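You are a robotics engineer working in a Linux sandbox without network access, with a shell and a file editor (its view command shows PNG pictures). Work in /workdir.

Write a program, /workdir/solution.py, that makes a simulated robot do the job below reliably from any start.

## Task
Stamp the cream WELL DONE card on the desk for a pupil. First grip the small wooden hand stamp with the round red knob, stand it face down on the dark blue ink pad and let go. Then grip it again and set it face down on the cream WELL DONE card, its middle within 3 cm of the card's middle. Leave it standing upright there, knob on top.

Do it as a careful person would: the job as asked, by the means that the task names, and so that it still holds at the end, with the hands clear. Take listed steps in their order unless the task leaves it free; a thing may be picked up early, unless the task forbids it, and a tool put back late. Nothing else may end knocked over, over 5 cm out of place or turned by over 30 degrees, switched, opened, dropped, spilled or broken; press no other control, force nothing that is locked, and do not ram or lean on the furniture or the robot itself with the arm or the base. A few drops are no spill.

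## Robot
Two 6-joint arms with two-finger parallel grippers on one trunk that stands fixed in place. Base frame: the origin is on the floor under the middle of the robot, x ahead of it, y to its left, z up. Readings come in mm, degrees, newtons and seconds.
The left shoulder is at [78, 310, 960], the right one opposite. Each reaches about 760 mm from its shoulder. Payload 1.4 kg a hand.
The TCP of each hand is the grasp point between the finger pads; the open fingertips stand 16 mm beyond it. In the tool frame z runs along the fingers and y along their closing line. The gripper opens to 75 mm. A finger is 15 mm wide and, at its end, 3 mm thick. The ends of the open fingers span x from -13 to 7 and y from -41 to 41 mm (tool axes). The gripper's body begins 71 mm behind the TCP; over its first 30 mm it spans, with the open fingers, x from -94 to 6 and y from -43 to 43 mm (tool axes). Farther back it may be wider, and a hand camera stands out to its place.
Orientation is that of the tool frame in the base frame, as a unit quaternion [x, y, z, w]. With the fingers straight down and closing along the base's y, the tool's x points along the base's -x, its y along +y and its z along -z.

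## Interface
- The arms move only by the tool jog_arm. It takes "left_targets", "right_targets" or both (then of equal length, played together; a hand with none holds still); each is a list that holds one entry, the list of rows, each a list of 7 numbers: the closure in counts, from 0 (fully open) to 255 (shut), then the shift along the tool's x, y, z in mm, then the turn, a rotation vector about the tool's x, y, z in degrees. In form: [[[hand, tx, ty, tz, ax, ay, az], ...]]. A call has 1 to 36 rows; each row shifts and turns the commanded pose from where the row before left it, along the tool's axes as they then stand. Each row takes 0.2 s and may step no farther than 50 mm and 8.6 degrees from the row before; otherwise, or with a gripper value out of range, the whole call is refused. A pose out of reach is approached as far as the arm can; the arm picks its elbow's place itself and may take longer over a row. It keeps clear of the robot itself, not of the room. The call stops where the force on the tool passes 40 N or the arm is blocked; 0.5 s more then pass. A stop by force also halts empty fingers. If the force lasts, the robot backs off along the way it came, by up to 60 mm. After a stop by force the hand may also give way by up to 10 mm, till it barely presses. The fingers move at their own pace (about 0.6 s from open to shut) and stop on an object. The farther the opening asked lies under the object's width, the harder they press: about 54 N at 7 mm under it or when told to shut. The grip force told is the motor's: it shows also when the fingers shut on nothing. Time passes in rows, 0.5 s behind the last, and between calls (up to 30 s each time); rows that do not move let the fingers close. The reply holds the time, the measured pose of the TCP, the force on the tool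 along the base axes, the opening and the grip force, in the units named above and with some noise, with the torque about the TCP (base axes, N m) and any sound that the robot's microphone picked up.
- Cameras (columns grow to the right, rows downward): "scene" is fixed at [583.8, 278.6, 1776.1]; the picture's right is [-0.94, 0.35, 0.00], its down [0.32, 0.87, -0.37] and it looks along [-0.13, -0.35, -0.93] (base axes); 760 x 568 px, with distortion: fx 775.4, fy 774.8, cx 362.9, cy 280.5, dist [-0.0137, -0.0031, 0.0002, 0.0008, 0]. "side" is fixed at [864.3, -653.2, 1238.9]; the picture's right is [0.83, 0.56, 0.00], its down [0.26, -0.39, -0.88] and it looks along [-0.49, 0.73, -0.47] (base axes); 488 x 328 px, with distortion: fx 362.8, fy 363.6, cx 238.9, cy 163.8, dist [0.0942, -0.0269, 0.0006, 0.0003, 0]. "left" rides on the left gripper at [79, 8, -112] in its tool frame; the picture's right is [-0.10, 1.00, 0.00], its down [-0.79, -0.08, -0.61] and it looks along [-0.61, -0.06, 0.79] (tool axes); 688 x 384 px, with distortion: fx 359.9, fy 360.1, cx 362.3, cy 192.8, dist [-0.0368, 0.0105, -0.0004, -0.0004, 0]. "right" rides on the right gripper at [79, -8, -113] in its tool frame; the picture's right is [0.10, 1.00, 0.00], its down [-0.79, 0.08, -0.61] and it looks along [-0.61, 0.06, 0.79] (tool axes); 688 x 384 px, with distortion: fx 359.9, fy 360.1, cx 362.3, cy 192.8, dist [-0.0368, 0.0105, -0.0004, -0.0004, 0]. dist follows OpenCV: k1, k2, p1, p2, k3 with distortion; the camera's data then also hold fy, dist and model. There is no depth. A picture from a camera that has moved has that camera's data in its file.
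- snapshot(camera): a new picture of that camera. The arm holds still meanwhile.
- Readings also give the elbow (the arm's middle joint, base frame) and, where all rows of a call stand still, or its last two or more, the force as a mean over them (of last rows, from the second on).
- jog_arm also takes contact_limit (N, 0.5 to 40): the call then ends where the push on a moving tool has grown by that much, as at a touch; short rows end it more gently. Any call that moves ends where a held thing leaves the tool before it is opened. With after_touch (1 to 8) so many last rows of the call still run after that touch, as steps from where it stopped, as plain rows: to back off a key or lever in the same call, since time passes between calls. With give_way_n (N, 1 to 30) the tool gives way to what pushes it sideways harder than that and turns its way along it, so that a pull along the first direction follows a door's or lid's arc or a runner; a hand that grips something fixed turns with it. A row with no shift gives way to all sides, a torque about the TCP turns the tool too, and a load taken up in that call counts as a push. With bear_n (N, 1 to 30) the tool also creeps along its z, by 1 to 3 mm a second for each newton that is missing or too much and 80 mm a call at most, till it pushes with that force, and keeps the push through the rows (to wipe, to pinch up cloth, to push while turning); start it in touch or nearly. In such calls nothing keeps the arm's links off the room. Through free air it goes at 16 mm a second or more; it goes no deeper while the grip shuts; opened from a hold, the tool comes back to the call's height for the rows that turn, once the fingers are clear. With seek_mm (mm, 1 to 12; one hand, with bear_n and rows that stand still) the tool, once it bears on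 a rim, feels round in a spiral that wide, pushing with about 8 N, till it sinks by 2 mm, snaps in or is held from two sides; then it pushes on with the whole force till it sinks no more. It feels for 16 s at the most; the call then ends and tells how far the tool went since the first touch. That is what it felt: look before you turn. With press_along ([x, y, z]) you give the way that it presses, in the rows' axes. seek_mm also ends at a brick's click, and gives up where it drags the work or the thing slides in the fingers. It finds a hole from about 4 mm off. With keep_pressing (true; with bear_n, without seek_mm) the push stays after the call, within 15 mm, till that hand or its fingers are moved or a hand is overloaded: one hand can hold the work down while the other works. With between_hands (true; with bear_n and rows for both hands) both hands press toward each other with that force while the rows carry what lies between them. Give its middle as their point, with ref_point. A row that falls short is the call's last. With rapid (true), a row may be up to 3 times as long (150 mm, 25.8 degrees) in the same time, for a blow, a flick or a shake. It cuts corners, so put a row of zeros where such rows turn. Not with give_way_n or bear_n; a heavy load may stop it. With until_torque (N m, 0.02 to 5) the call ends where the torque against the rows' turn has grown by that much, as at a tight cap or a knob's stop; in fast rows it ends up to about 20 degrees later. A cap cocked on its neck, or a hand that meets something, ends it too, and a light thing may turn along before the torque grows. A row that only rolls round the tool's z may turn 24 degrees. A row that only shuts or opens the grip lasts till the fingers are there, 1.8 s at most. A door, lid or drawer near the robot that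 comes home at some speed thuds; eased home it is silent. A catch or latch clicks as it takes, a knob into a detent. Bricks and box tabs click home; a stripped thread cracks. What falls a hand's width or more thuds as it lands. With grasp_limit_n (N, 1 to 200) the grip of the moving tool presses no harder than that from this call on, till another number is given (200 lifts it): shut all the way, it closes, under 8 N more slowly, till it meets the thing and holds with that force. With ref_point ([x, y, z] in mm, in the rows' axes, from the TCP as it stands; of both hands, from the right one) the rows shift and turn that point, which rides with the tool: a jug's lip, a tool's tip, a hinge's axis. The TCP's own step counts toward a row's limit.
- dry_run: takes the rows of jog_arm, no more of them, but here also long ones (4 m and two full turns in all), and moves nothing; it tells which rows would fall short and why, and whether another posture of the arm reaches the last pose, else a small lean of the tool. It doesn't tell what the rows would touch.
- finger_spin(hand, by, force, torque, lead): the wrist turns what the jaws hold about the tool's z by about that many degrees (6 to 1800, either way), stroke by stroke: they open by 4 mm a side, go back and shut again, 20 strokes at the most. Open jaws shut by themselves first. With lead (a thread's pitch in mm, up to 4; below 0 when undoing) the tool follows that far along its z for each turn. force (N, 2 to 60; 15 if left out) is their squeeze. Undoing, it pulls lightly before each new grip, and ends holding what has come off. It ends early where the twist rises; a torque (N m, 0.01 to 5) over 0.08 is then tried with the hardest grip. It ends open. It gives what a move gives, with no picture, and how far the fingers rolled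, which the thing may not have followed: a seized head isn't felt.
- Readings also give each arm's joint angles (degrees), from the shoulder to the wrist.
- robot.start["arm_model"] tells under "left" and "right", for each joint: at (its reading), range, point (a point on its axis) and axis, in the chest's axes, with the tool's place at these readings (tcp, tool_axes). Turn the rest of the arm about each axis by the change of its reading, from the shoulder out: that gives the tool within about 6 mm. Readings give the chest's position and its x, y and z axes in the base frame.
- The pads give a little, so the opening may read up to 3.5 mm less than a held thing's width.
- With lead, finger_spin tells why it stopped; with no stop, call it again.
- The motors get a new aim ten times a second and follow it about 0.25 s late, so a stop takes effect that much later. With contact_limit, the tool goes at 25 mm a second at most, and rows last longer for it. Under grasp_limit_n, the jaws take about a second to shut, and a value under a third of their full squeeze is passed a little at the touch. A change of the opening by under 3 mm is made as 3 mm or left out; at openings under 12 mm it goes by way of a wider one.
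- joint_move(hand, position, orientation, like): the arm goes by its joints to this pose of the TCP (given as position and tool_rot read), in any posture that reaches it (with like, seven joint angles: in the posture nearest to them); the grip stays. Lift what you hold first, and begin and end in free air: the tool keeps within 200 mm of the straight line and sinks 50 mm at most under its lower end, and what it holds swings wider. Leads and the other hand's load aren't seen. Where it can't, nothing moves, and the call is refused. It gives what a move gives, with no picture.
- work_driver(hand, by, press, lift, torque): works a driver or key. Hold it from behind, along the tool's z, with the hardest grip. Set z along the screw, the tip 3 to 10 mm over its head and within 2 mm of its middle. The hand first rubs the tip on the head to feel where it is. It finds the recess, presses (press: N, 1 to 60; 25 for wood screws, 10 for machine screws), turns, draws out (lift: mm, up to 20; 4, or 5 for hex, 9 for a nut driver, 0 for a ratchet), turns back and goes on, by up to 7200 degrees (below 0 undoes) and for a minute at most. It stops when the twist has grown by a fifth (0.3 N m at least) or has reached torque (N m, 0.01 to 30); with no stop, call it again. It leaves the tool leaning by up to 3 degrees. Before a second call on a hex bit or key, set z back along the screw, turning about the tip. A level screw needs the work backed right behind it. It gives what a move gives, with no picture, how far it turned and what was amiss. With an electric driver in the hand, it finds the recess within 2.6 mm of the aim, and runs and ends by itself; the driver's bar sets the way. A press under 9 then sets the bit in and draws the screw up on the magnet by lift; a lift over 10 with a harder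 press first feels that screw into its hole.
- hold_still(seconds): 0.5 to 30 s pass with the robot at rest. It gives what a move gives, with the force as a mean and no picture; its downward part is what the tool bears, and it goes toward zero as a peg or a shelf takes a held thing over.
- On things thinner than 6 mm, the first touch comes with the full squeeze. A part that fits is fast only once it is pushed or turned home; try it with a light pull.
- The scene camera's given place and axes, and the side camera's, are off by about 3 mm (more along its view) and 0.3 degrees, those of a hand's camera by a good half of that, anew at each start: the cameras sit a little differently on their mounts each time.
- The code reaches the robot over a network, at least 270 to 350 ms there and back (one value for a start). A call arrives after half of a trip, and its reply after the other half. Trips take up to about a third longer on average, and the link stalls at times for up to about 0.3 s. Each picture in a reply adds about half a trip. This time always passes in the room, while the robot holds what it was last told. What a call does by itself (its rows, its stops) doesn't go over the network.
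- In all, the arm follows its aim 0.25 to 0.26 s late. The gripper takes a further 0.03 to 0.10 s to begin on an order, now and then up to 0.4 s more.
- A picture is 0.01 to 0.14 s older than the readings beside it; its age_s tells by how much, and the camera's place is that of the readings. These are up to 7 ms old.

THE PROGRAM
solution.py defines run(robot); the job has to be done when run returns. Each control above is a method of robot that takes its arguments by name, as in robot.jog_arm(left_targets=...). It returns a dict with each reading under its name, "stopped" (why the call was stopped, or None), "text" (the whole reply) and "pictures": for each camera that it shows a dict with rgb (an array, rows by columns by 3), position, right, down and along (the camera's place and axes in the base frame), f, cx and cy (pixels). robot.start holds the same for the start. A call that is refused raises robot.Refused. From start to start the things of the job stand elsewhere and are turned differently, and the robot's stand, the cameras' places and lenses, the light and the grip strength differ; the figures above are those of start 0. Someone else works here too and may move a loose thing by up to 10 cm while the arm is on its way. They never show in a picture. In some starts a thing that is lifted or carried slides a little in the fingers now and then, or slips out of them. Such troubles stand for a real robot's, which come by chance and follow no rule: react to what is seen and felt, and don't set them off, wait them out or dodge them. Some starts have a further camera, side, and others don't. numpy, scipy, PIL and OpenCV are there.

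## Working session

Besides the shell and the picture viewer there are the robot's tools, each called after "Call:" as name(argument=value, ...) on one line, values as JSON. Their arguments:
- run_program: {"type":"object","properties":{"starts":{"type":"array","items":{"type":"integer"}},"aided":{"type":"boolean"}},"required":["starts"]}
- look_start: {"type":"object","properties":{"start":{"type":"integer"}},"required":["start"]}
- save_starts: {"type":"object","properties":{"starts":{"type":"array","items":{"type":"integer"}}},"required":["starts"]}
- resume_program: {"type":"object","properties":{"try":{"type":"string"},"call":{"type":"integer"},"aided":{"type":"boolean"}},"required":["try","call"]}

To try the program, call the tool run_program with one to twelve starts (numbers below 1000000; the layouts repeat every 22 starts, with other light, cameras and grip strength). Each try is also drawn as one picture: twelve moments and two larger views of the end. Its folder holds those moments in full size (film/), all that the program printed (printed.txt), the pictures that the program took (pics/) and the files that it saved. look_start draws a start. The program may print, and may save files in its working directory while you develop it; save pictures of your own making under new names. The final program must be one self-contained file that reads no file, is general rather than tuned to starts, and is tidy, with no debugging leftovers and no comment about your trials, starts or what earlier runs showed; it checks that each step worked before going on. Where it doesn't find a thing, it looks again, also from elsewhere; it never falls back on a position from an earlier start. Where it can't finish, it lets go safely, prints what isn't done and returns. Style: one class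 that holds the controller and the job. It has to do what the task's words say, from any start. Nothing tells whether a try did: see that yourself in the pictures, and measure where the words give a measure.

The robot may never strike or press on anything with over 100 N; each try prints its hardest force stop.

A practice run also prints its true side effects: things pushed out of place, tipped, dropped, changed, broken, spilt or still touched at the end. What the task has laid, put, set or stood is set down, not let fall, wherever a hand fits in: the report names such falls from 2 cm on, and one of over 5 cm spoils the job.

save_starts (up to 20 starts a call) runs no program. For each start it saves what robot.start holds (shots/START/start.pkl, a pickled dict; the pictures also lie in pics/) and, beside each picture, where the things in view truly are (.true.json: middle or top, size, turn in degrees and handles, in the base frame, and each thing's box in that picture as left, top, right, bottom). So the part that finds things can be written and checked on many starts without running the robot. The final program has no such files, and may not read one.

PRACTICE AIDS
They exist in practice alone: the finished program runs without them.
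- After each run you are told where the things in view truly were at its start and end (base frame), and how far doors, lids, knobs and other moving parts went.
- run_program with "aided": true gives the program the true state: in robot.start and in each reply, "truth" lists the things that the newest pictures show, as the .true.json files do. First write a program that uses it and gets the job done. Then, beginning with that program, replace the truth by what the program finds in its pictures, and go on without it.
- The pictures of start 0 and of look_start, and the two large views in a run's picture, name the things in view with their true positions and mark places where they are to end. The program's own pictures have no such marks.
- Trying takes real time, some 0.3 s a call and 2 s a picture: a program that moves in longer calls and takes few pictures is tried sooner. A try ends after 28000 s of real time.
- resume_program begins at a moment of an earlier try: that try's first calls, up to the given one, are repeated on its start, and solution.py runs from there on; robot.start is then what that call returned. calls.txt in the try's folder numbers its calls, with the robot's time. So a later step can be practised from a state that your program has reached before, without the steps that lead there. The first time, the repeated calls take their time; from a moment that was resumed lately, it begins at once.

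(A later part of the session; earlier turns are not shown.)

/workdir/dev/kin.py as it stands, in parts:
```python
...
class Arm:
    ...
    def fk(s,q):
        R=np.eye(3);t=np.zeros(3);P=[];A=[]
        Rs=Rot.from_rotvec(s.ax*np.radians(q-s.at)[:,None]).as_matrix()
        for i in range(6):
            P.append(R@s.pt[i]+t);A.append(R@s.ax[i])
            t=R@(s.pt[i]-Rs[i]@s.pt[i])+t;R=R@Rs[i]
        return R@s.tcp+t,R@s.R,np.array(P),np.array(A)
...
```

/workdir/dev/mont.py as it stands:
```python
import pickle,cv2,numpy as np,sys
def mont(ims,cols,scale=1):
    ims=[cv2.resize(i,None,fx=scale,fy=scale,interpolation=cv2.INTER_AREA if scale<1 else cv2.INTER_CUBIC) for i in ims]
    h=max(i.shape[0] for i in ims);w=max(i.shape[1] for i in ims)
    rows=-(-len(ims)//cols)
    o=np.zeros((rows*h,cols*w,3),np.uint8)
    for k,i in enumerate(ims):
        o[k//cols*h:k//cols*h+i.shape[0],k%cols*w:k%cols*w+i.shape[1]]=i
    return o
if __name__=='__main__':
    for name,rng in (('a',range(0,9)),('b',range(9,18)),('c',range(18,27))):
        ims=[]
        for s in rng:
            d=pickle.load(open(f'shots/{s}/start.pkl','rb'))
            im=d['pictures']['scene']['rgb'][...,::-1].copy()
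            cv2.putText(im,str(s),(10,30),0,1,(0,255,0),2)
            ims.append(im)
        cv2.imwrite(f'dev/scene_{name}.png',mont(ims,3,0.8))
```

```bash
cd /workdir/runs/003_start0; ls . pics; head -c 9000 printed.txt; head -20 calls.txt | cut -c1-200
```

```text
.:
calls.txt
film
film.png
log.pkl
pics
printed.txt
solution.py

pics:
000_left.json
000_left.png
000_right.json
000_right.png
000_scene.json
000_scene.png
000_side.json
000_side.png
002_right.json
002_right.png
003_scene.json
003_scene.png
007_right.json
007_right.png
034_right.json
034_right.png
036_right.json
036_right.png
037_scene.json
037_scene.png
038_side.json
038_side.png
040_right.json
040_right.png
043_right.json
043_right.png
046_right.json
046_right.png
047_scene.json
047_scene.png
064_right.json
064_right.png
067_right.json
067_right.png
069_right.json
069_right.png
hover t 2.7 cmd [458.9  33.6 886.9] err [ 1.8 -2.7  5.5] [ 0.  -0.2 -0.7] F [1.6, 1.7, 1.9] gap 74.9 0.0 None [] [([524.0, 88.0, 782.0], 0, 170.0)]
time_s: 2.7
left_position: [276.7, 443.5, 986.9]
left_tool_rot: [-0.001, 1.0, 0.006, 0.001]
left_force: [-0.8, 0.0, -0.4]
left_ft_torque: [0.01, -0.04, 0.0]
left_finger_gap: 74.9
left_grasp_force: 0.0
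left_joint angles: [-28.5, 5.1, 0.0, 97.6, 76.8, 90.5, -28.5]
left_elbow: [98.0, 320.9, 1222.9]
right_position: [460.7, 30.9, 892.4]
right_tool_rot: [-0.31, 0.87, 0.128, 0.362]
right_force: [1.6, 1.7, 1.9]
right_ft_torque: [-0.09, 0.09, -0.1]
right_finger_gap: 74.9
right_grasp_force: 0.0
right_joint angles: [39.6, 29.0, 0.0, 97.6, 8.4, 90.4, 0.3]
right_elbow: [173.9, -206.0, 1191.1]
right joints allow a turn about the tool's z of: [120.0, -120.0]
chest position: [0.1, 0.0, 960.0]
chest axes: [[1.0, 0.0, 0.0], [0.0, 1.0, 0.0], [0.0, 0.0, 1.0]]
snap keys ['stopped', 'text', 'taken', 'truth', 'pictures']
snap hover t 2.7 cmd [458.9  33.6 886.9] err [ 1.8 -2.7  5.5] [ 0.  -0.2 -0.7] F [1.6, 1.7, 1.9] gap 74.9 0.0 None ['right'] [([524.0, 88.0, 782.0], 0, 170.0)]
snap hover2 t 2.7 cmd [458.9  33.6 886.9] err [ 1.8 -2.7  5.5] [ 0.  -0.2 -0.7] F [1.6, 1.7, 1.9] gap 74.9 0.0 None ['scene'] [([524.0, 88.0, 782.0], 0, 170.0)]
zero t 4.9 cmd [458.9  33.6 886.9] err [ 1.7 -2.1  5.8] [ 0.  -0.2 -0.7] F [-0.9, -1.2, 2.1] gap 74.9 0.1 None [] [([524.0, 88.0, 782.0], 0, 170.0)]
zero t 6.0 cmd [458.9  33.6 886.9] err [ 1.7 -2.1  5.8] [ 0.  -0.2 -0.7] F [-1.1, -0.9, 2.0] gap 74.9 0.1 None [] [([524.0, 88.0, 782.0], 0, 170.0)]
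near t 7.6 cmd [491.5  60.8 844.4] err [-2.5 -4.3  2.2] [-0.5  0.4 -0.7] F [-4.6, -3.4, 0.5] gap 74.9 0.0 None [] [([524.0, 88.0, 782.0], 0, 170.0)]
snap near t 7.6 cmd [491.5  60.8 844.4] err [-2.5 -4.3  2.2] [-0.5  0.4 -0.7] F [-4.6, -3.4, 0.5] gap 74.9 0.0 None ['right'] [([524.0, 88.0, 782.0], 0, 170.0)]
up3 t 9.2 cmd [491.5  60.8 847.4] err [-0.1 -3.3  2.6] [-0.1  0.1 -0.7] F [1.4, 0.6, -0.5] gap 74.9 0.0 None [] [([524.0, 88.0, 782.0], 0, 170.0)]
up3 t 10.2 cmd [491.5  60.8 850.4] err [-0.4 -2.9 -0.5] [-0.1  0.1 -0.7] F [-4.1, -2.5, -0.3] gap 74.9 0.1 None [] [([524.0, 88.0, 782.0], 0, 170.0)]
up3 t 11.3 cmd [491.5  60.8 853.4] err [ 0.1 -2.2 -2.1] [-0.2  0.1 -0.7] F [-2.5, -3.2, -0.4] gap 74.9 0.0 None [] [([524.0, 88.0, 782.0], 0, 170.0)]
up3 t 12.4 cmd [491.5  60.8 856.4] err [-0.8 -2.4 -4.9] [-0.4  0.3 -0.5] F [-2.8, -3.8, -2.3] gap 74.9 0.2 None [] [([524.0, 88.0, 782.0], 0, 170.0)]
dn3 t 13.6 cmd [491.5  60.8 853.4] err [-0.5 -2.6 -1.9] [-0.4  0.3 -0.5] F [0.6, -0.7, -0.1] gap 74.9 0.0 None [] [([524.0, 88.0, 782.0], 0, 170.0)]
dn3 t 14.6 cmd [491.5  60.8 850.4] err [ 0.2 -2.8  1.5] [-0.3  0.2 -0.6] F [1.9, 2.1, 0.7] gap 74.9 0.1 None [] [([524.0, 88.0, 782.0], 0, 170.0)]
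dn3 t 15.8 cmd [491.5  60.8 847.4] err [ 1.4 -1.3  5.3] [ 0.1 -0.2 -0.5] F [-0.7, 0.6, 1.7] gap 74.9 0.1 None [] [([524.0, 88.0, 782.0], 0, 170.0)]
dn3 t 16.8 cmd [491.5  60.8 844.4] err [ 2.  -0.5  7.3] [ 0.3 -0.4 -0.5] F [0.9, 0.8, 2.3] gap 74.9 0.0 None [] [([524.0, 88.0, 782.0], 0, 170.0)]
dn3 t 17.9 cmd [491.5  60.8 841.4] err [ 2.  -0.3  6.5] [ 0.1 -0.3 -0.6] F [-0.3, -1.1, 2.5] gap 74.9 0.1 None [] [([524.0, 88.0, 782.0], 0, 170.0)]
dn3 t 18.9 cmd [491.5  60.8 838.4] err [ 3.1 -0.6  8.2] [ 0.2 -0.5 -0.7] F [0.5, 1.2, 2.7] gap 74.9 0.0 None [] [([524.0, 88.0, 782.0], 0, 170.0)]
y3 t 19.9 cmd [489.5  63.1 838.4] err [ 3.3 -0.7  8. ] [ 0.1 -0.5 -0.4] F [-0.3, -0.5, 1.6] gap 74.9 0.0 None [] [([524.0, 88.0, 782.0], 0, 170.0)]
y3 t 21.0 cmd [487.6  65.4 838.4] err [ 3.3 -0.7  8.1] [ 0.2 -0.5 -0.3] F [2.5, 1.2, 1.5] gap 74.9 0.1 None [] [([524.0, 88.0, 782.0], 0, 170.0)]
y3 t 22.1 cmd [485.7  67.7 838.4] err [ 2.7 -0.2  7.5] [ 0.2 -0.4  0.1] F [-0.2, -1.1, 1.5] gap 74.9 0.2 None [] [([524.0, 88.0, 782.0], 0, 170.0)]
y3 t 23.1 cmd [483.8  70.  838.4] err [ 2.5 -0.3  7.6] [ 0.3 -0.5  0.3] F [0.3, -0.7, 2.1] gap 74.9 0.1 None [] [([524.0, 88.0, 782.0], 0, 170.0)]
-y3 t 24.2 cmd [485.7  67.7 838.4] err [0.9 1.3 7.1] [ 0.3 -0.4  0.3] F [1.5, 0.4, 1.0] gap 74.9 0.1 None [] [([524.0, 88.0, 782.0], 0, 170.0)]
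-y3 t 25.3 cmd [487.6  65.4 838.4] err [0.4 2.  7.2] [ 0.3 -0.3  0. ] F [0.0, 0.2, 1.8] gap 74.9 0.0 None [] [([524.0, 88.0, 782.0], 0, 170.0)]
-y3 t 26.3 cmd [489.5  63.1 838.4] err [0.9 1.8 7.1] [ 0.2 -0.3 -0.1] F [1.2, 1.3, 0.3] gap 74.9 0.0 None [] [([524.0, 88.0, 782.0], 0, 170.0)]
-y3 t 27.4 cmd [491.5  60.8 838.4] err [0.5 1.8 7.2] [ 0.2 -0.3 -0.3] F [-0.3, -0.7, 2.1] gap 74.9 0.0 None [] [([524.0, 88.0, 782.0], 0, 170.0)]
-y3 t 28.4 cmd [493.4  58.5 838.4] err [1.3 1.6 7. ] [ 0.2 -0.3 -0.3] F [-0.3, 0.7, 1.7] gap 74.9 0.0 None [] [([524.0, 88.0, 782.0], 0, 170.0)]
-y3 t 29.5 cmd [495.3  56.2 838.4] err [0.7 1.8 6.9] [ 0.2 -0.3 -0.4] F [-1.0, 0.2, 2.1] gap 74.9 0.1 None [] [([524.0, 88.0, 782.0], 0, 170.0)]
near2 t 30.9 cmd [507.7  74.4 823.2] err [ 1.1 -2.3  4.8] [ 0.1 -0.2 -0.2] F [-4.7, -4.0, 0.9] gap 74.9 0.1 None [] [([524.0, 88.0, 782.0], 0, 170.0)]
snap near2 t 30.9 cmd [507.7  74.4 823.2] err [ 1.1 -2.3  4.8] [ 0.1 -0.2 -0.2] F [-4.7, -4.0, 0.9] gap 74.9 0.1 None ['right'] [([524.0, 88.0, 782.0], 0, 170.0)]
at t 33.2 cmd [522.9  90.3 797.2] err [ 2.8 -2.4  4.1] [ 0.1 -0.2 -0. ] F [-8.6, -8.4, 1.8] gap 74.9 0.1 None [] [([524.0, 88.0, 782.0], 0, 170.0)]
snap at t 33.2 cmd [522.9  90.3 797.2] err [ 2.8 -2.4  4.1] [ 0.1 -0.2 -0. ] F [-8.6, -8.4, 1.8] gap 74.9 0.1 None ['right'] [([524.0, 88.0, 782.0], 0, 170.0)]
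snap at t 33.2 cmd [522.9  90.3 797.2] err [ 2.8 -2.4  4.1] [ 0.1 -0.2 -0. ] F [-8.6, -8.4, 1.8] gap 74.9 0.1 None ['scene'] [([524.0, 88.0, 782.0], 0, 170.0)]
snap at t 33.2 cmd [522.9  90.3 797.2] err [ 2.8 -2.4  4.1] [ 0.1 -0.2 -0. ] F [-8.6, -8.4, 1.8] gap 74.9 0.1 None ['side'] [([524.0, 88.0, 782.0], 0, 170.0)]
close t 39.0 cmd [522.9  90.3 797.2] err [ 3.4 -1.   5.1] [ 0.2 -0.5 -0. ] F [-2.0, -3.2, 1.3] gap 24.1 21.2 None [] [([523.0, 93.0, 784.0], 8, 171.0)]
snap closed t 39.0 cmd [522.9  90.3 797.2] err [ 3.4 -1.   5.1] [ 0.2 -0.5 -0. ] F [-2.0, -3.2, 1.3] gap 24.1 21.2 None ['right'] [([523.0, 93.0, 784.0], 8, 171.0)]
lift t 41.2 cmd [522.9  90.3 837.2] err [ -2.7  -5.2 -15.7] [-1.2  1.2  0.1] F [1.8, 1.0, -3.1] gap 24.1 21.5 None [] [([516.0, 89.0, 802.0], 10, 171.0)]
snap lift t 41.2 cmd [522.9  90.3 837.2] err [ -2.7  -5.2 -15.7] [-1.2  1.2  0.1] F [1.8, 1.0, -3.1] gap 24.1 21.5 None ['right'] [([516.0, 89.0, 802.0], 10, 171.0)]
overpad t 44.8 cmd [ 662. -234.  844.] err [-75.5 173.2 -12.8] [-0.3  0.9 18. ] F [-1.6, 0.7, -0.8] gap 0.0 41.5 stopped in row 9 (right hand): the held thing left the tool; the commanded pose is now the measured one [] [([586.0, -46.0, 783.0], 2, 164.0)]
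snap overpad t 44.8 cmd [ 662. -234.  844.] err [-75.5 173.2 -12.8] [-0.3  0.9 18. ] F [-1.6, 0.7, -0.8] gap 0.0 41.5 None ['right'] [([586.0, -46.0, 783.0], 2, 164.0)]
snap overpad t 44.8 cmd [ 662. -234.  844.] err [-75.5 173.2 -12.8] [-0.3  0.9 18. ] F [-1.6, 0.7, -0.8] gap 0.0 41.5 None ['scene'] [([586.0, -46.0, 783.0], 2, 164.0)]
dn3 t 46.9 cmd [ 662. -234.  841.] err [-75.8 174.   -9.7] [-0.2  0.8 18. ] F [-0.3, 0.7, 0.5] gap 0.0 41.0 None [] [([586.0, -46.0, 783.0], 2, 164.0)]
dn3 t 48.0 cmd [ 662. -234.  838.] err [-75.6 174.2  -7.4] [-0.2  0.6 18. ] F [-0.5, -1.2, 0.9] gap 0.0 40.9 None [] [([586.0, -46.0, 783.0], 2, 164.0)]
dn3 t 49.1 cmd [ 662. -234.  835.] err [-74.5 174.3  -4.3] [-0.1  0.3 18.1] F [-0.2, 0.6, 2.9] gap 0.0 41.5 None [] [([586.0, -46.0, 783.0], 2, 164.0)]
dn3 t 50.1 cmd [ 662. -234.  832.] err [-74.2 174.6  -3.9] [-0.1  0.3 18.1] F [-0.6, 0.5, 2.7] gap 0.0 41.6 None [] [([586.0, -46.0, 783.0], 2, 164.0)]
dn3 t 51.2 cmd [ 662. -234.  829.] err [-73.6 174.4  -4.4] [-0.1  0.1 18.1] F [-2.9, -1.8, 0.9] gap 0.0 41.9 None [] [([586.0, -46.0, 783.0], 2, 164.0)]
dn3 t 52.3 cmd [ 662. -234.  826.] err [-73.5 174.6  -4.1] [-0.1  0.3 18.1] F [0.0, 0.5, 1.8] gap 0.0 41.2 None [] [([586.0, -46.0, 783.0], 2, 164.0)]
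dn3 t 53.4 cmd [ 662. -234.  823.] err [-73.1 174.4  -3.2] [-0.1 -0.  18.1] F [-3.1, -1.3, 1.6] gap 0.0 41.4 None [] [([586.0, -46.0, 783.0], 2, 164.0)]
dn3 t 54.5 cmd [ 662. -234.  820.] err [-72.1 175.5  -0.8] [ 0.  -0.4 18.1] F [0.7, 0.9, 2.9] gap 0.0 41.6 None [] [([586.0, -46.0, 783.0], 2, 164.0)]
dn3 t 55.5 cmd [ 662. -234.  817.] err [-71.1 175.9  -0.2] [ 0.1 -0.6 18.1] F [-5.3, -2.4, 2.6] gap 0.0 41.8 None [] [([586.0, -46.0, 783.0], 3, 164.0)]
dn3 t 56.5 cmd [ 662. -234.  814.] err [-70.2 176.1   1.2] [ 0.2 -0.9 18.1] F [-1.7, -0.9, 3.5] gap 0.0 41.4 None [] [([586.0, -45.0, 783.0], 3, 164.0)]
dn3 t 57.6 cmd [ 662. -234.  811.] err [-69.3 176.3   1.5] [ 0.2 -1.1 17.9] F [0.1, -1.2, 2.8] gap 0.0 41.7 None [] [([585.0, -45.0, 784.0], 4, 164.0)]
dn3 t 58.6 cmd [ 662. -234.  808.] err [-68.2 175.3   3. ] [ 0.2 -1.3 17.9] F [3.0, 1.2, 2.4] gap 0.0 41.7 None [] [([585.0, -45.0, 784.0], 5, 164.0)]
dn3 t 59.7 cmd [ 662. -234.  805.] err [-67.5 175.8   3.7] [ 0.2 -1.4 17.9] F [0.2, -0.1, 4.5] gap 0.0 41.1 None [] [([585.0, -45.0, 784.0], 5, 164.0)]
dn3 t 60.8 cmd [ 662. 1 2.7 s jog_arm
2 3.1 s snapshot
3 3.6 s snapshot
4 4.9 s jog_arm
5 6.0 s jog_arm
6 7.6 s jog_arm
7 8.0 s snapshot
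8 9.2 s jog_arm
9 10.2 s jog_arm
10 11.3 s jog_arm
11 12.4 s jog_arm
12 13.6 s jog_arm
13 14.6 s jog_arm
14 15.8 s jog_arm
15 16.8 s jog_arm
16 17.9 s jog_arm
17 18.9 s jog_arm
18 19.9 s jog_arm
19 21.0 s jog_arm
20 22.1 s jog_arm
```

View /workdir/runs/003_start0/film.png

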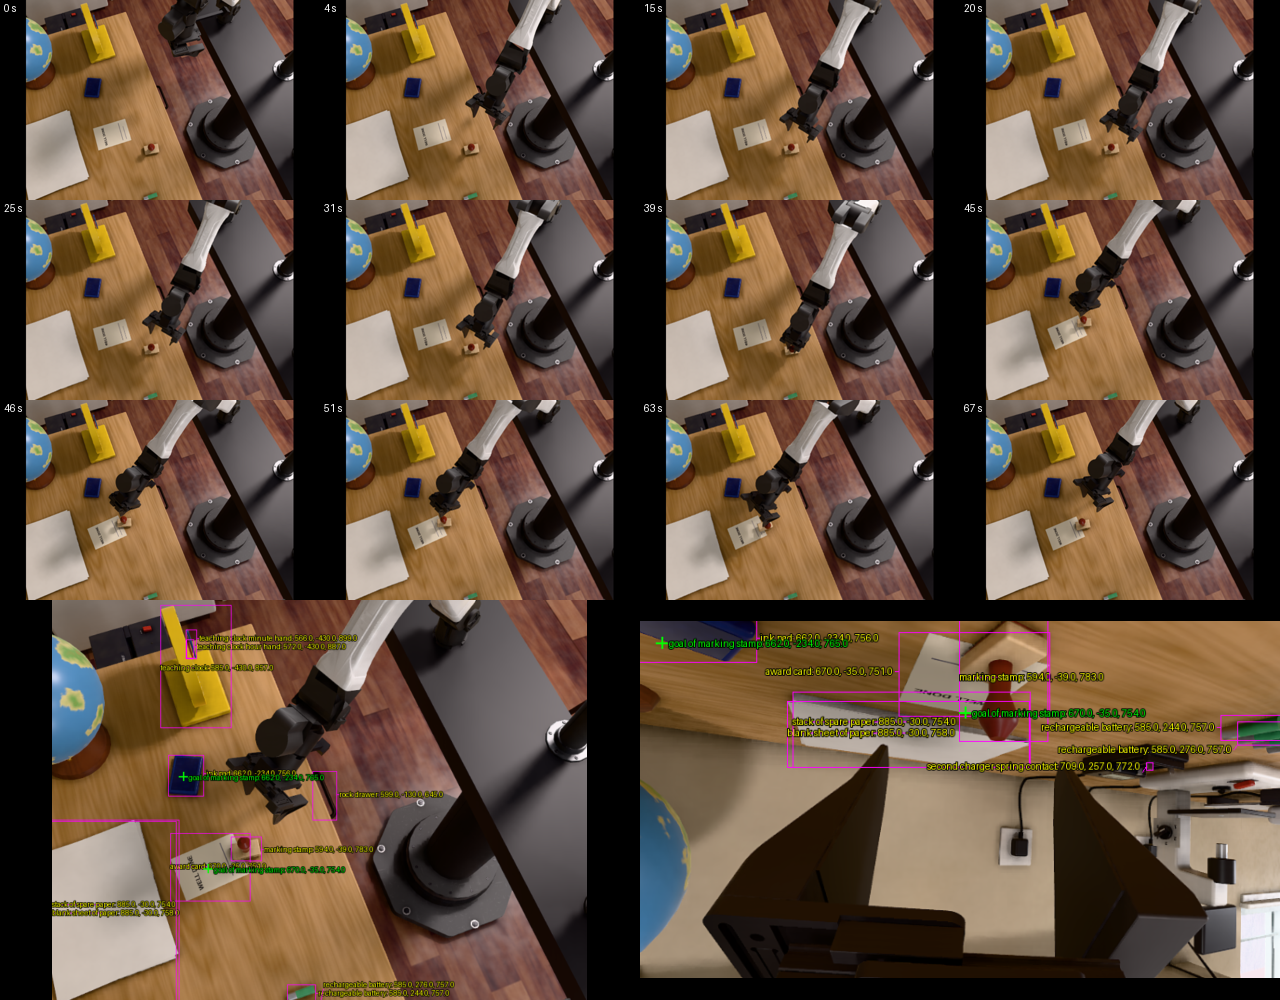

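```bash
cd /workdir; cat > dev/pm.py <<'E'
import sys,cv2,glob,os
from mont import mont
run=sys.argv[1];cols=int(sys.argv[2]);sc=float(sys.argv[3])
fs=[]
for pat in sys.argv[4:]: fs+=sorted(glob.glob(f'/workdir/runs/{run}*/pics/{pat}*.png'))
ims=[]
for f in fs:
    im=cv2.imread(f)
    if 'right' in f or 'left' in f: im=im[::-1,::-1].copy()
    cv2.putText(im,os.path.basename(f)[:-4],(5,25),0,.8,(0,255,0),2);ims.append(im)
cv2.imwrite('/workdir/dev/m.png',mont(ims,cols,sc))
E
python3 dev/pm.py 003 3 0.9 002 007 034 036 040 043 046 037 038
```

```text
(no output)
```

View /workdir/dev/m.png

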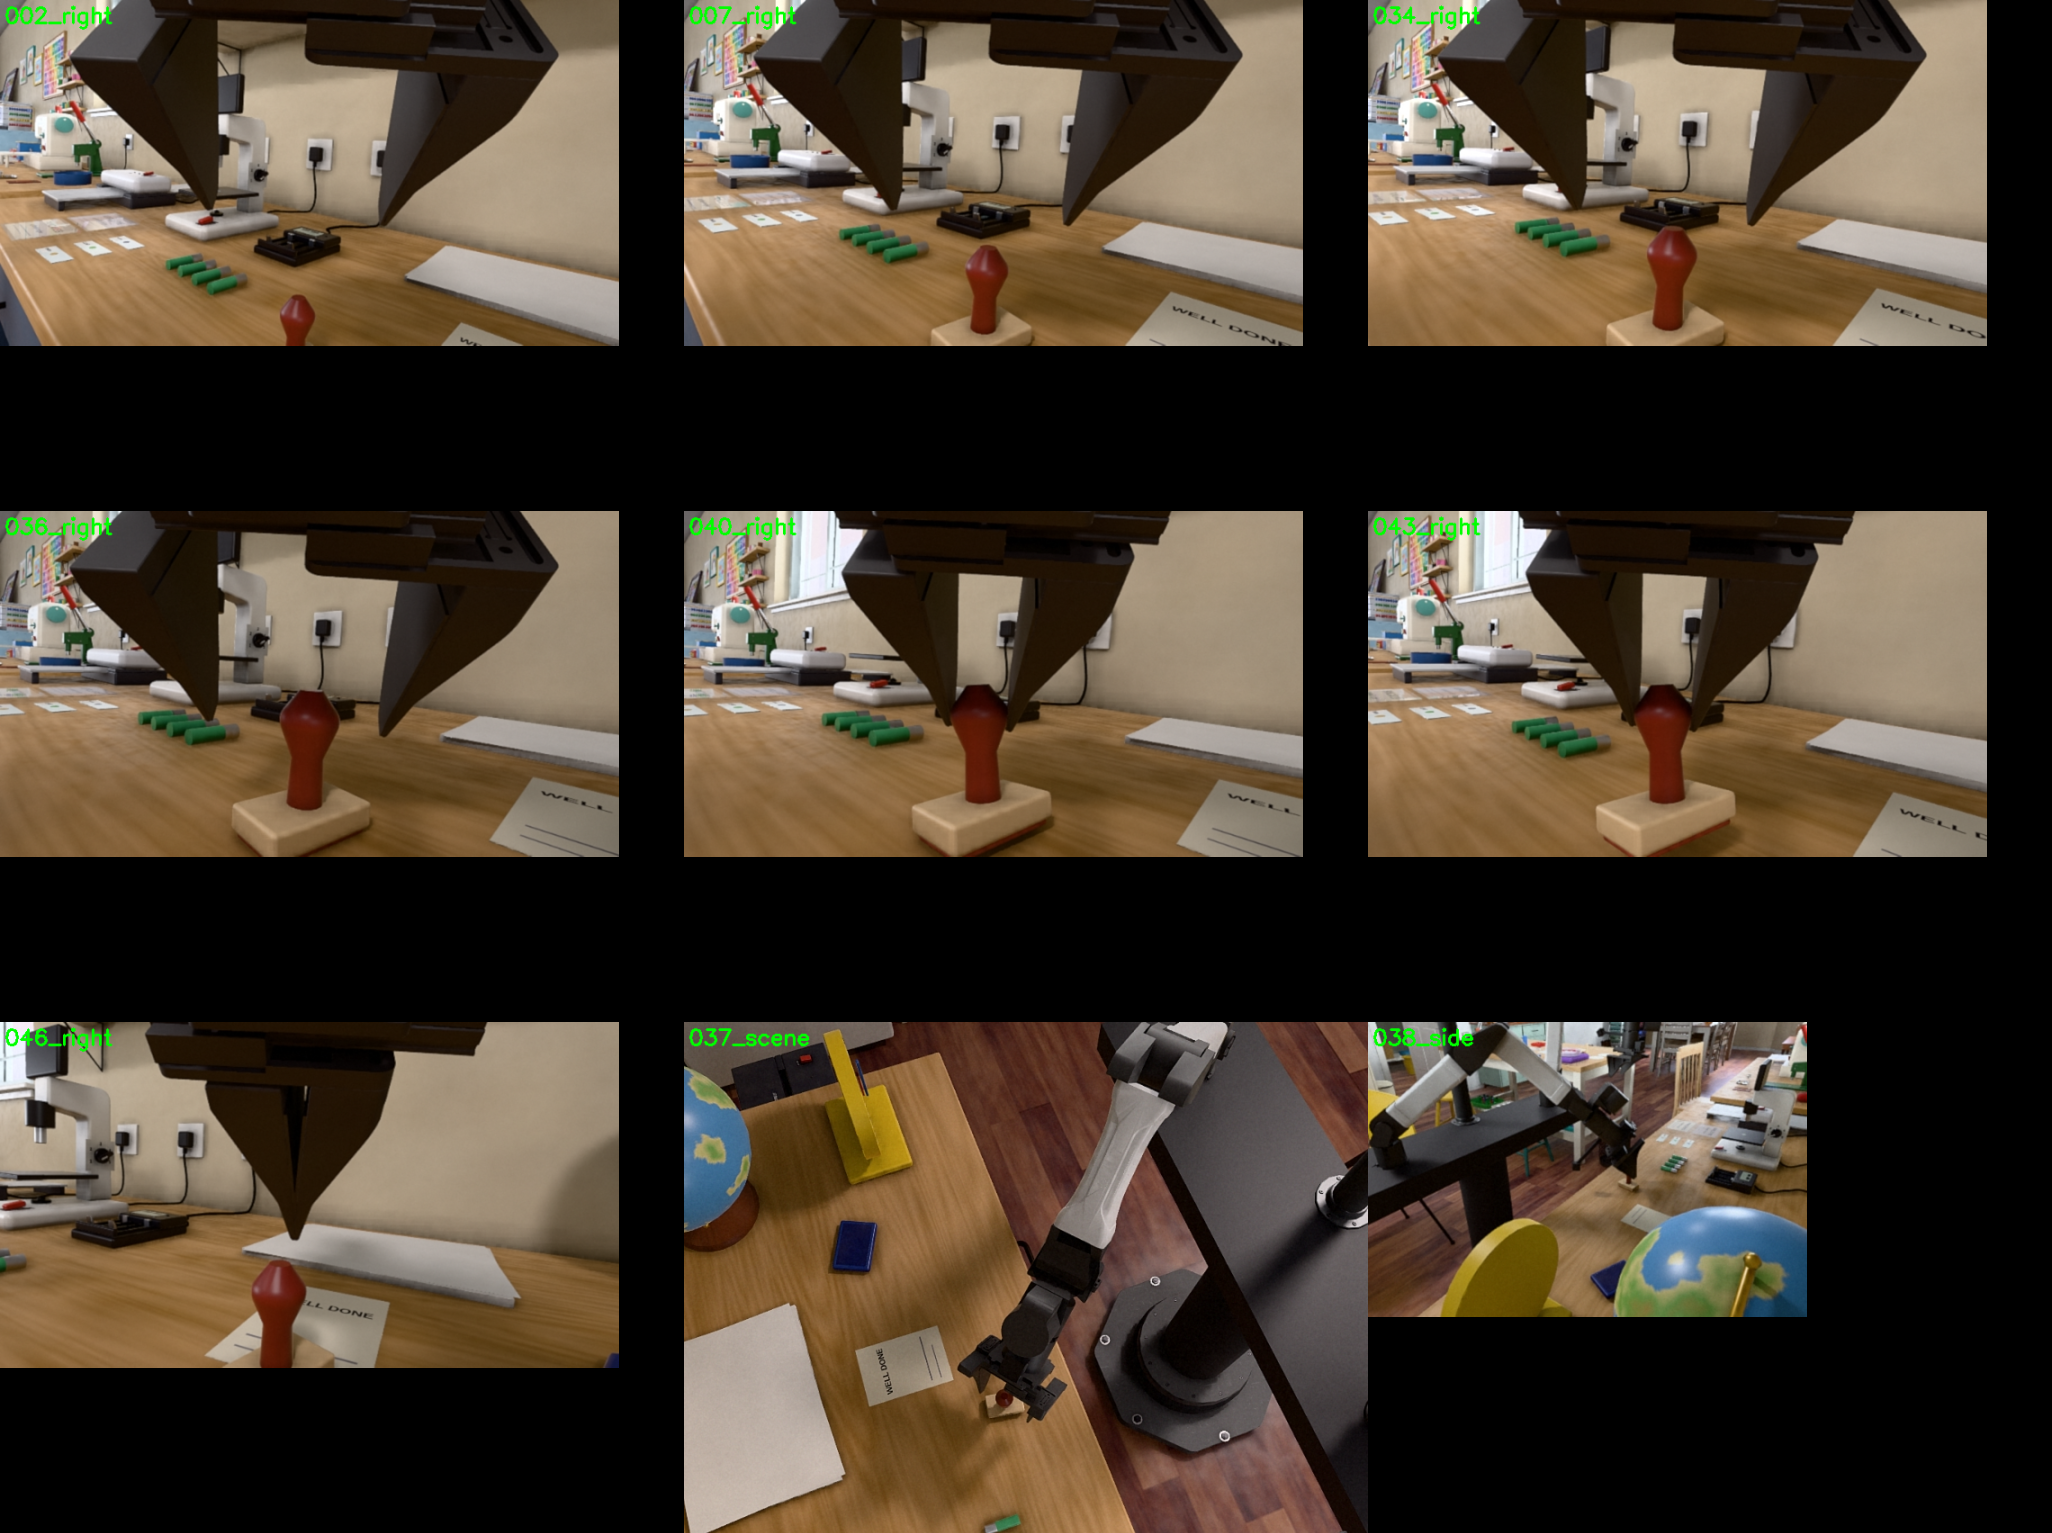

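```bash
cd /workdir; cat > dev/geo.py <<'E'
import pickle,numpy as np,cv2
from scipy.spatial.transform import Rotation as Rot
from mont import mont
log=pickle.load(open('runs/003_start0/log.pkl','rb'))
def proj(c,P):
    d=P-c['position'];z=d@c['along'];x=d@c['right']/z;y=d@c['down']/z
    k1,k2,p1,p2,k3=c['dist'];r=x*x+y*y;g=1+k1*r+k2*r*r+k3*r**3
    return np.stack([c['f']*(x*g+2*p1*x*y+p2*(r+2*x*x))+c['cx'],c['fy']*(y*g+p1*(r+2*y*y)+2*p2*x*y)+c['cy']],-1)
ims=[]
for tag,h,r in log:
    if tag=='snap hover': print(r['taken'],r['text'])
    if tag in('snap at','snap lift') and 'right' in r['pictures']:
        c=r['pictures']['right'];p=np.array(r['right_position']);R=Rot.from_quat(r['right_tool_rot'])
        print(R.inv().apply(c['position']-p),R.inv().apply(c['along']))
        for y in ([-38,38,0] if tag=='snap at' else [0]):
            X,Z=np.meshgrid(np.arange(-60,60,.25),np.arange(-80,60,.25))
            P=p+R.apply(np.stack([X,0*X+y,Z],-1).reshape(-1,3))
            uv=proj(c,P).reshape(X.shape+(2,)).astype(np.float32)
            im=cv2.remap(c['rgb'][...,::-1].copy(),uv[...,0],uv[...,1],cv2.INTER_CUBIC)
            im=(255*(im/255.)**.55).astype(np.uint8)
            im[::40]=im[::40]//2+64;im[:,::40]=im[:,::40]//2+64
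            cv2.circle(im,(240,320),4,(0,255,0),-1);ims.append(im)
cv2.imwrite('dev/m.png',mont(ims,4,0.9))
E
python3 dev/geo.py
```

```text
 taken
[  79.24989839   -7.56707372 -112.51192382] [-0.61006189  0.05718398  0.79040922]
[  79.71675555   -7.54381084 -112.341799  ] [-0.60901632  0.05684912  0.79115785]
```

View /workdir/dev/m.png

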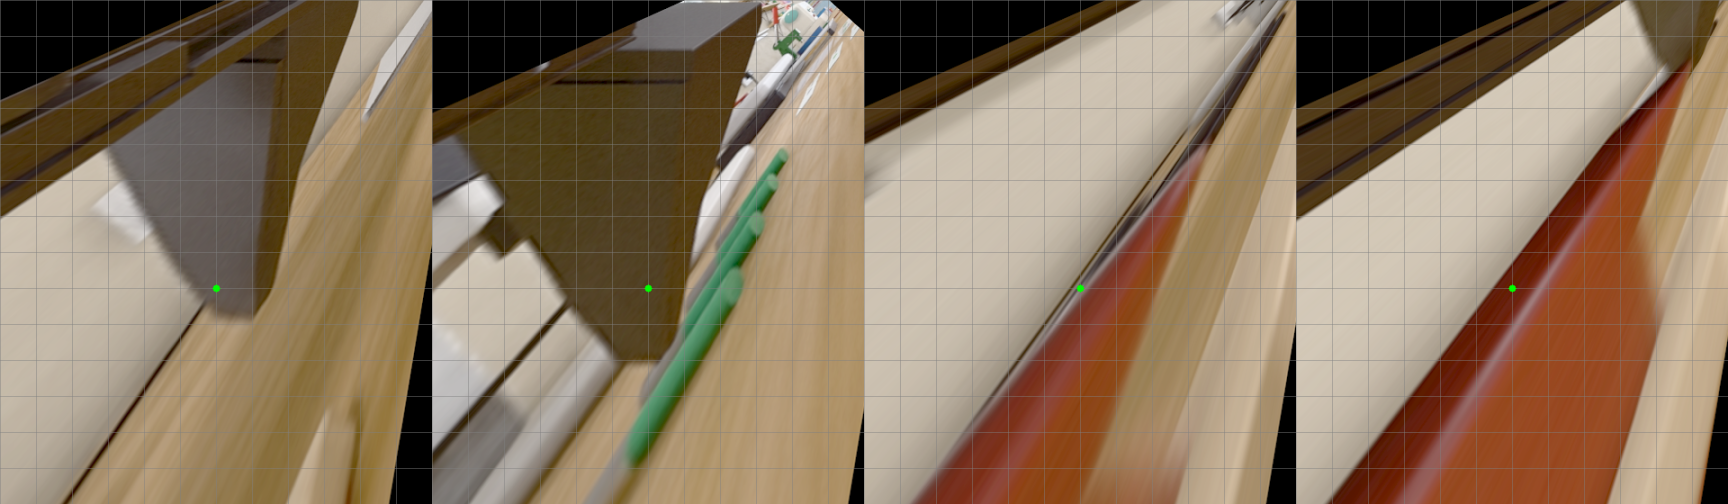

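```bash
cd /workdir; cat > dev/fric.py <<'E'
import pickle,numpy as np,re
from kin import *
np.set_printoptions(suppress=True,linewidth=200)
log=pickle.load(open('runs/003_start0/log.pkl','rb'))
d=pickle.load(open('shots/0/start.pkl','rb'))
a=Arm(d['arm_model']['right'],np.array(d['chest position']))
lines=[l for l in open('runs/003_start0/printed.txt') if ' cmd ' in l]
qp=None
for (tag,h,r),l in list(zip(log,lines))[:38]:
    if tag.startswith('snap'):continue
    m=re.findall(r'\[([^\]]*)\]',l);e=np.r_[np.array(m[1].split(),float),np.radians(np.array(m[2].split(),float))]
    q=np.array(r['right_joint angles'])[a.keep];pp,RR,P,A=a.fk(q)
    J=np.vstack([np.cross(A,pp-P).T,A.T]);dq=np.degrees(np.linalg.solve(J,e))
    print(tag.ljust(6),q,dq.round(2),'fk err',(pp-r['right_position']).round(1))
E
python3 dev/fric.py
cat > dev/prof.py <<'E'
import pickle,numpy as np,cv2
from mont import mont
log=pickle.load(open('runs/003_start0/log.pkl','rb'))
ims=[]
for tag,h,r in log:
    if tag in('snap at','snap lift','snap near') and 'right' in r['pictures']:
        im=r['pictures']['right']['rgb'][:200,260:440][::-1,::-1]
        f=im.astype(float)+4
        red=(f[...,0]-f[...,1])/(f[...,0]+f[...,1])
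        ims+=[im[...,::-1].copy(),cv2.applyColorMap(np.clip(red*400,0,255).astype(np.uint8),cv2.COLORMAP_TURBO)]
        if tag=='snap at': print(im[10:190:8,95].tolist())
cv2.imwrite('dev/m.png',mont(ims,6,1.6))
E
python3 dev/prof.py
```

```text
hover  [39.6 29.  97.6  8.4 90.4  0.3] [-0.24 -0.61 -0.32  0.78  0.41  0.23] fk err [ 0.2 -0.6 -0.4]
zero   [39.7 29.  97.6  8.3 90.3  0.3] [-0.17 -0.57 -0.45  0.87  0.46  0.28] fk err [-0.2 -0.1 -0.5]
zero   [39.7 29.  97.6  8.3 90.3  0.3] [-0.17 -0.57 -0.45  0.87  0.46  0.28] fk err [-0.2 -0.1 -0.5]
near   [39.8 41.2 88.3  6.1 90.5  0.4] [-0.04 -0.86  0.58  0.91  0.55  0.38] fk err [ 0.5 -0.3  0. ]
up3    [39.8 41.2 87.9  6.1 90.5  0.3] [-0.17 -0.63  0.36  0.41  0.38  0.37] fk err [-0.2 -0.  -0.8]
up3    [39.8 41.2 87.8  6.1 90.5  0.4] [-0.11 -0.32  0.61 -0.14  0.43  0.41] fk err [ 0.4 -0.  -0.1]
up3    [39.8 41.2 87.4  6.6 90.5  0.4] [-0.06  0.03  0.35 -0.17  0.52  0.39] fk err [ 0.2 -0.5 -0.1]
up3    [39.9 41.2 87.2  7.  90.5  0.4] [-0.03  0.26  0.47 -0.24  0.41  0.25] fk err [ 0.3  0.3 -0. ]
dn3    [39.8 41.2 87.2  7.  90.5  0.3] [-0.08  0.    0.18  0.31  0.38  0.22] fk err [ 0.6 -0.3 -0. ]
dn3    [39.8 41.2 87.2  6.9 90.4  0.3] [-0.13 -0.3  -0.05  0.7   0.4   0.26] fk err [ 0.   0.3 -0.2]
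dn3    [39.8 41.2 87.2  6.4 90.5  0.3] [-0.12 -0.55 -0.22  0.56  0.31  0.23] fk err [ 0.4 -0.3  0.2]
dn3    [39.9 41.4 87.4  5.8 90.5  0.3] [-0.1  -0.69 -0.31  0.5   0.3   0.26] fk err [-0.4  0.1 -0.5]
dn3    [39.8 41.9 87.4  5.5 90.5  0.3] [-0.04 -0.5  -0.57  0.78  0.48  0.32] fk err [ 0.3 -0.8 -0.7]
dn3    [39.8 42.  87.4  5.1 90.5  0.3] [-0.11 -0.63 -0.63  0.75  0.54  0.29] fk err [0.1 0.3 0.6]
y3     [40.1 42.1 87.4  5.1 90.5  0.4] [-0.17 -0.57 -0.72  0.85  0.34 -0.01] fk err [-0.1  0.3 -0.1]
y3     [40.4 42.  87.5  5.  90.6  0.4] [-0.21 -0.61 -0.64  0.74  0.18 -0.06] fk err [0.  0.  0.4]
y3     [40.8 42.1 87.5  5.  90.6  0.4] [-0.21 -0.55 -0.64  0.76 -0.15 -0.3 ] fk err [-0.2  0.1  0. ]
y3     [41.1 42.1 87.6  4.9 90.6  0.6] [-0.25 -0.68 -0.36  0.46 -0.32 -0.46] fk err [-0.2  0.1 -0.5]
-y3    [41.  42.1 87.6  4.8 90.6  0.6] [ 0.   -0.62 -0.37  0.5  -0.19 -0.23] fk err [0.4 0.3 0.3]
-y3    [40.8 42.1 87.6  4.9 90.6  0.5] [ 0.14 -0.58 -0.52  0.68  0.08  0.12] fk err [ 0.   0.1 -0.1]
-y3    [40.4 42.1 87.6  4.9 90.5  0.4] [ 0.13 -0.49 -0.7   0.83  0.19  0.13] fk err [ 0.1 -0.2  0. ]
-y3    [40.1 42.1 87.6  4.9 90.4  0.3] [ 0.19 -0.56 -0.59  0.8   0.38  0.32] fk err [ 0.2 -0.  -0.1]
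-y3    [39.7 42.2 87.5  4.9 90.1  0. ] [ 0.11 -0.45 -0.75  0.84  0.32  0.26] fk err [-0.1  0.2 -0.2]
-y3    [39.4 42.2 87.5  4.9 89.9 -0.2] [ 0.2  -0.51 -0.62  0.76  0.45  0.39] fk err [ 0.2  0.3 -0.1]
near2  [39.7 47.8 81.6  5.3 90.  -0.1] [-0.24 -0.73  0.27  0.23  0.01 -0.06] fk err [-0.1  0.1 -0.1]
at     [39.8 55.6 73.3  5.8 90.1  0. ] [-0.39 -0.41 -0.08  0.28 -0.24 -0.31] fk err [ 0.3 -0.2  0.4]
close  [39.9 55.8 73.   5.8 90.2  0. ] [-0.28 -0.37 -0.24  0.1  -0.08 -0.31] fk err [-0.  -0.3 -0.7]
lift   [40.  53.3 71.5 11.8 90.2 -0.1] [-0.22  1.24  0.52 -0.06 -0.11 -0.34] fk err [0.2 0.2 0.9]
overpad [24.5 47.1 81.3  7.5 90.2  0.1] [18.81  2.38 -1.74  0.31  0.49  0.65] fk err [0.1 0.1 0.2]
[[129, 115, 96], [56, 7, 1], [58, 7, 1], [64, 12, 5], [82, 30, 26], [93, 32, 25], [96, 27, 8], [89, 24, 3], [88, 25, 4], [88, 24, 3], [85, 24, 3], [86, 24, 4], [85, 23, 4], [88, 25, 5], [88, 26, 7], [88, 25, 6], [80, 21, 4], [66, 17, 1], [138, 110, 80], [157, 128, 94], [128, 98, 61], [118, 89, 53], [117, 88, 52]]
```

View /workdir/dev/m.png

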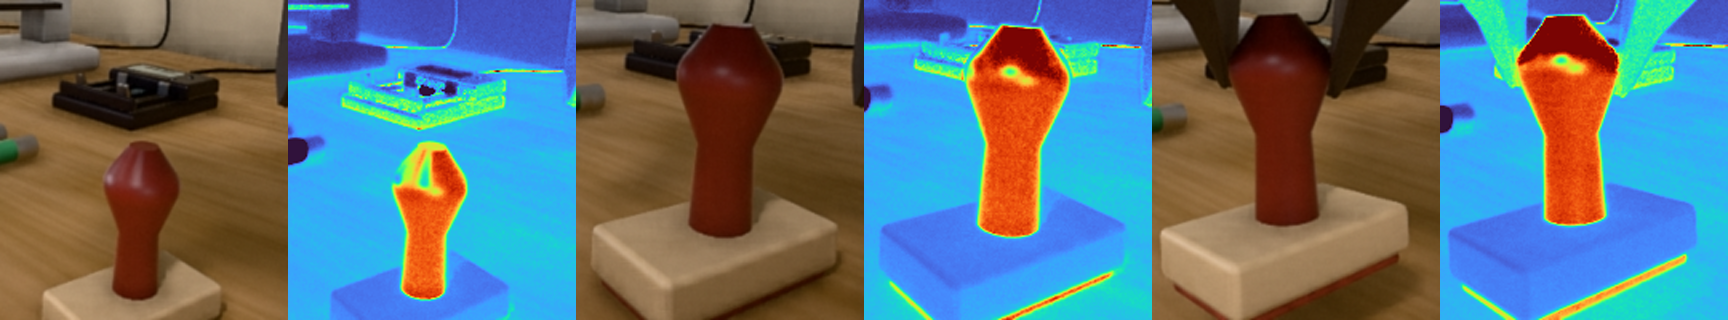

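```bash
cd /workdir; cat > dev/prof2.py <<'E'
import pickle,numpy as np,cv2
from scipy.optimize import least_squares
from scipy.spatial.transform import Rotation as Rot
np.set_printoptions(suppress=True,linewidth=200,precision=2)
log=pickle.load(open('runs/003_start0/log.pkl','rb'))
def rays(c,uv):
    K=np.array([[c['f'],0,c['cx']],[0,c['fy'],c['cy']],[0,0,1]])
    n=cv2.undistortPoints(uv.reshape(-1,1,2).astype(float),K,np.array(c['dist'])).reshape(-1,2)
    d=n[:,:1]*c['right']+n[:,1:]*c['down']+c['along'];return d/np.linalg.norm(d,axis=1)[:,None]
V=[]
for tag,h,r in log:
    if tag in('snap at','snap lift','snap near','snap near2','snap closed') and 'right' in r['pictures']:
        c=r['pictures']['right'];f=cv2.resize(c['rgb'].astype(np.float32),None,fx=4,fy=4,interpolation=cv2.INTER_LINEAR)
        R,G,B=f[...,0],f[...,1],f[...,2]
        m=((R-G-1.5*(G-B))>0.06*R+1)&(R-G>0.3*R)&(R>20)
        m=cv2.morphologyEx(m.astype(np.uint8),cv2.MORPH_OPEN,np.ones((9,9)))
        cs,_=cv2.findContours(m,cv2.RETR_EXTERNAL,cv2.CHAIN_APPROX_NONE)
        ct=(max(cs,key=cv2.contourArea)[::8,0]+.5)/4-.5
        V.append((tag,c,rays(c,ct),r))
def sd(prof,r,h):
    P=np.stack([r,h],-1)[...,None,:];A=prof[:-1];B=prof[1:]-A
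    t=np.clip(((P-A)*B).sum(-1)/(B*B).sum(-1),0,1);d=np.linalg.norm(P-A-t[...,None]*B,axis=-1).min(-1)
    ins=r<np.interp(h,prof[1:-1,1],prof[1:-1,0],left=-1,right=-1);return np.where(ins,-d,d)
H0=16
def mk(x): return np.array([[0,H0],[x[0],H0],[x[1],x[2]],[x[3],x[4]],[x[5],x[6]],[x[7],x[8]],[x[9],64],[0,64]])
def res(x):
    pr=mk(x);o=[]
    for i,(tag,c,d,_) in enumerate(V):
        y=x[10+5*i:15+5*i];a=np.array([y[3],y[4],1]);a/=np.linalg.norm(a)
        v=y[:3]-c['position'];t=(d@v)[:,None]+np.arange(-20,30,1.)
        P=d[:,None]*t[...,None]-v;h=P@a;r=np.sqrt((P*P).sum(-1)-h*h)
        o.append(sd(pr,r,h+52).min(1))
    return np.concatenate(o)
x=np.r_[7.5,6.7,37,11.5,47,12.5,52,11,56,5.5,np.concatenate([[524,88,802+20*(v[0]=='snap lift'),0,0] for v in V])]
s=least_squares(res,x,loss='soft_l1',f_scale=.3,x_scale=np.r_[np.ones(10),[1,1,1,.02,.02]*len(V)],max_nfev=40)
print(mk(s.x).tolist(),np.std(s.fun))
for i,v in enumerate(V):
    y=s.x[10+5*i:15+5*i];r=v[3];R=Rot.from_quat(r['right_tool_rot'])
    print(v[0],y[:3],np.degrees(y[3:]),'tool',R.inv().apply(y[:3]-r['right_position']),'dist',np.linalg.norm(y[:3]-v[1]['position']))
E
python3 dev/prof2.py
```

```text
[[0.0, 16.0], [27.68839793504921, 16.0], [1.279524377620353, 11.027331592502494], [12.43583430250778, 42.60496304199811], [4.905566961651214, 53.95109563581116], [-1.6995584559219445, 53.26502200857537], [3.5592906435902822, 64.0], [0.0, 64.0]] 0.33301920297602544
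snap near [527.11  78.26 799.94] [2.45 3.43] tool [ 1.71 -7.15 63.63] dist 192.21388352260755
snap near2 [525.99  77.66 802.06] [-0.93  1.69] tool [ 6.62 -6.67 30.19] dist 159.84276451638738
snap at [528.02  79.72 802.76] [0.95 2.27] tool [ 1.4  -7.77 -3.48] dist 133.967883347981
snap closed [525.49  87.28 804.12] [-6.89  2.54] tool [ 0.05 -1.04 -2.65] dist 135.44682323966
snap lift [517.54  81.78 823.61] [-8.29  1.46] tool [ 1.59 -0.84 -4.4 ] dist 133.42010539920494
```

```bash
cd /workdir; python3 - <<'E'
s=open('dev/prof2.py').read()
s=s.replace("max_nfev=40)","max_nfev=40,bounds=(x-np.r_[1.5,1.5,4,1.5,2.4,1.5,2,1.5,2,1.5,[30,30,30,.3,.3]*len(V)],x+np.r_[1.5,1.5,4,1.5,2.4,1.5,2,1.5,3,1.5,[30,30,30,.3,.3]*len(V)]))")
s=s.replace("print(mk(s.x).tolist(),","print(mk(s.x).round(1).tolist(),")
s=s.replace("        V.append(","        MM.append(cv2.resize(m[:800,1040:1760]*255,None,fx=.3,fy=.3));V.append(").replace("V=[]","V=[];MM=[]")
s+="\ncv2.imwrite('dev/m.png',np.hstack(MM))\n"
open('dev/prof2.py','w').write(s)
E
python3 dev/prof2.py
```

```text
[[0.0, 16.0], [7.2, 16.0], [6.3, 35.8], [11.7, 49.4], [12.2, 51.8], [11.4, 54.4], [4.5, 64.0], [0.0, 64.0]] 0.34380298146663707
snap near [527.89  78.61 789.54] [5.24 5.1 ] tool [ 8.39 -7.36 71.64] dist 197.03694297661986
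snap near2 [528.    78.8  791.44] [4.76 4.86] tool [12.56 -7.06 39.28] dist 165.47962315542227
snap at [528.95  80.18 792.76] [4.21 4.37] tool [ 7.8  -8.    4.27] dist 136.9098167120116
snap closed [525.76  86.09 794.62] [-4.54  5.36] tool [ 7.22 -2.1   3.62] dist 136.59464468194656
snap lift [519.73  82.32 813.94] [0.46 9.96] tool [ 6.75 -1.81  4.03] dist 137.47715748743693
```

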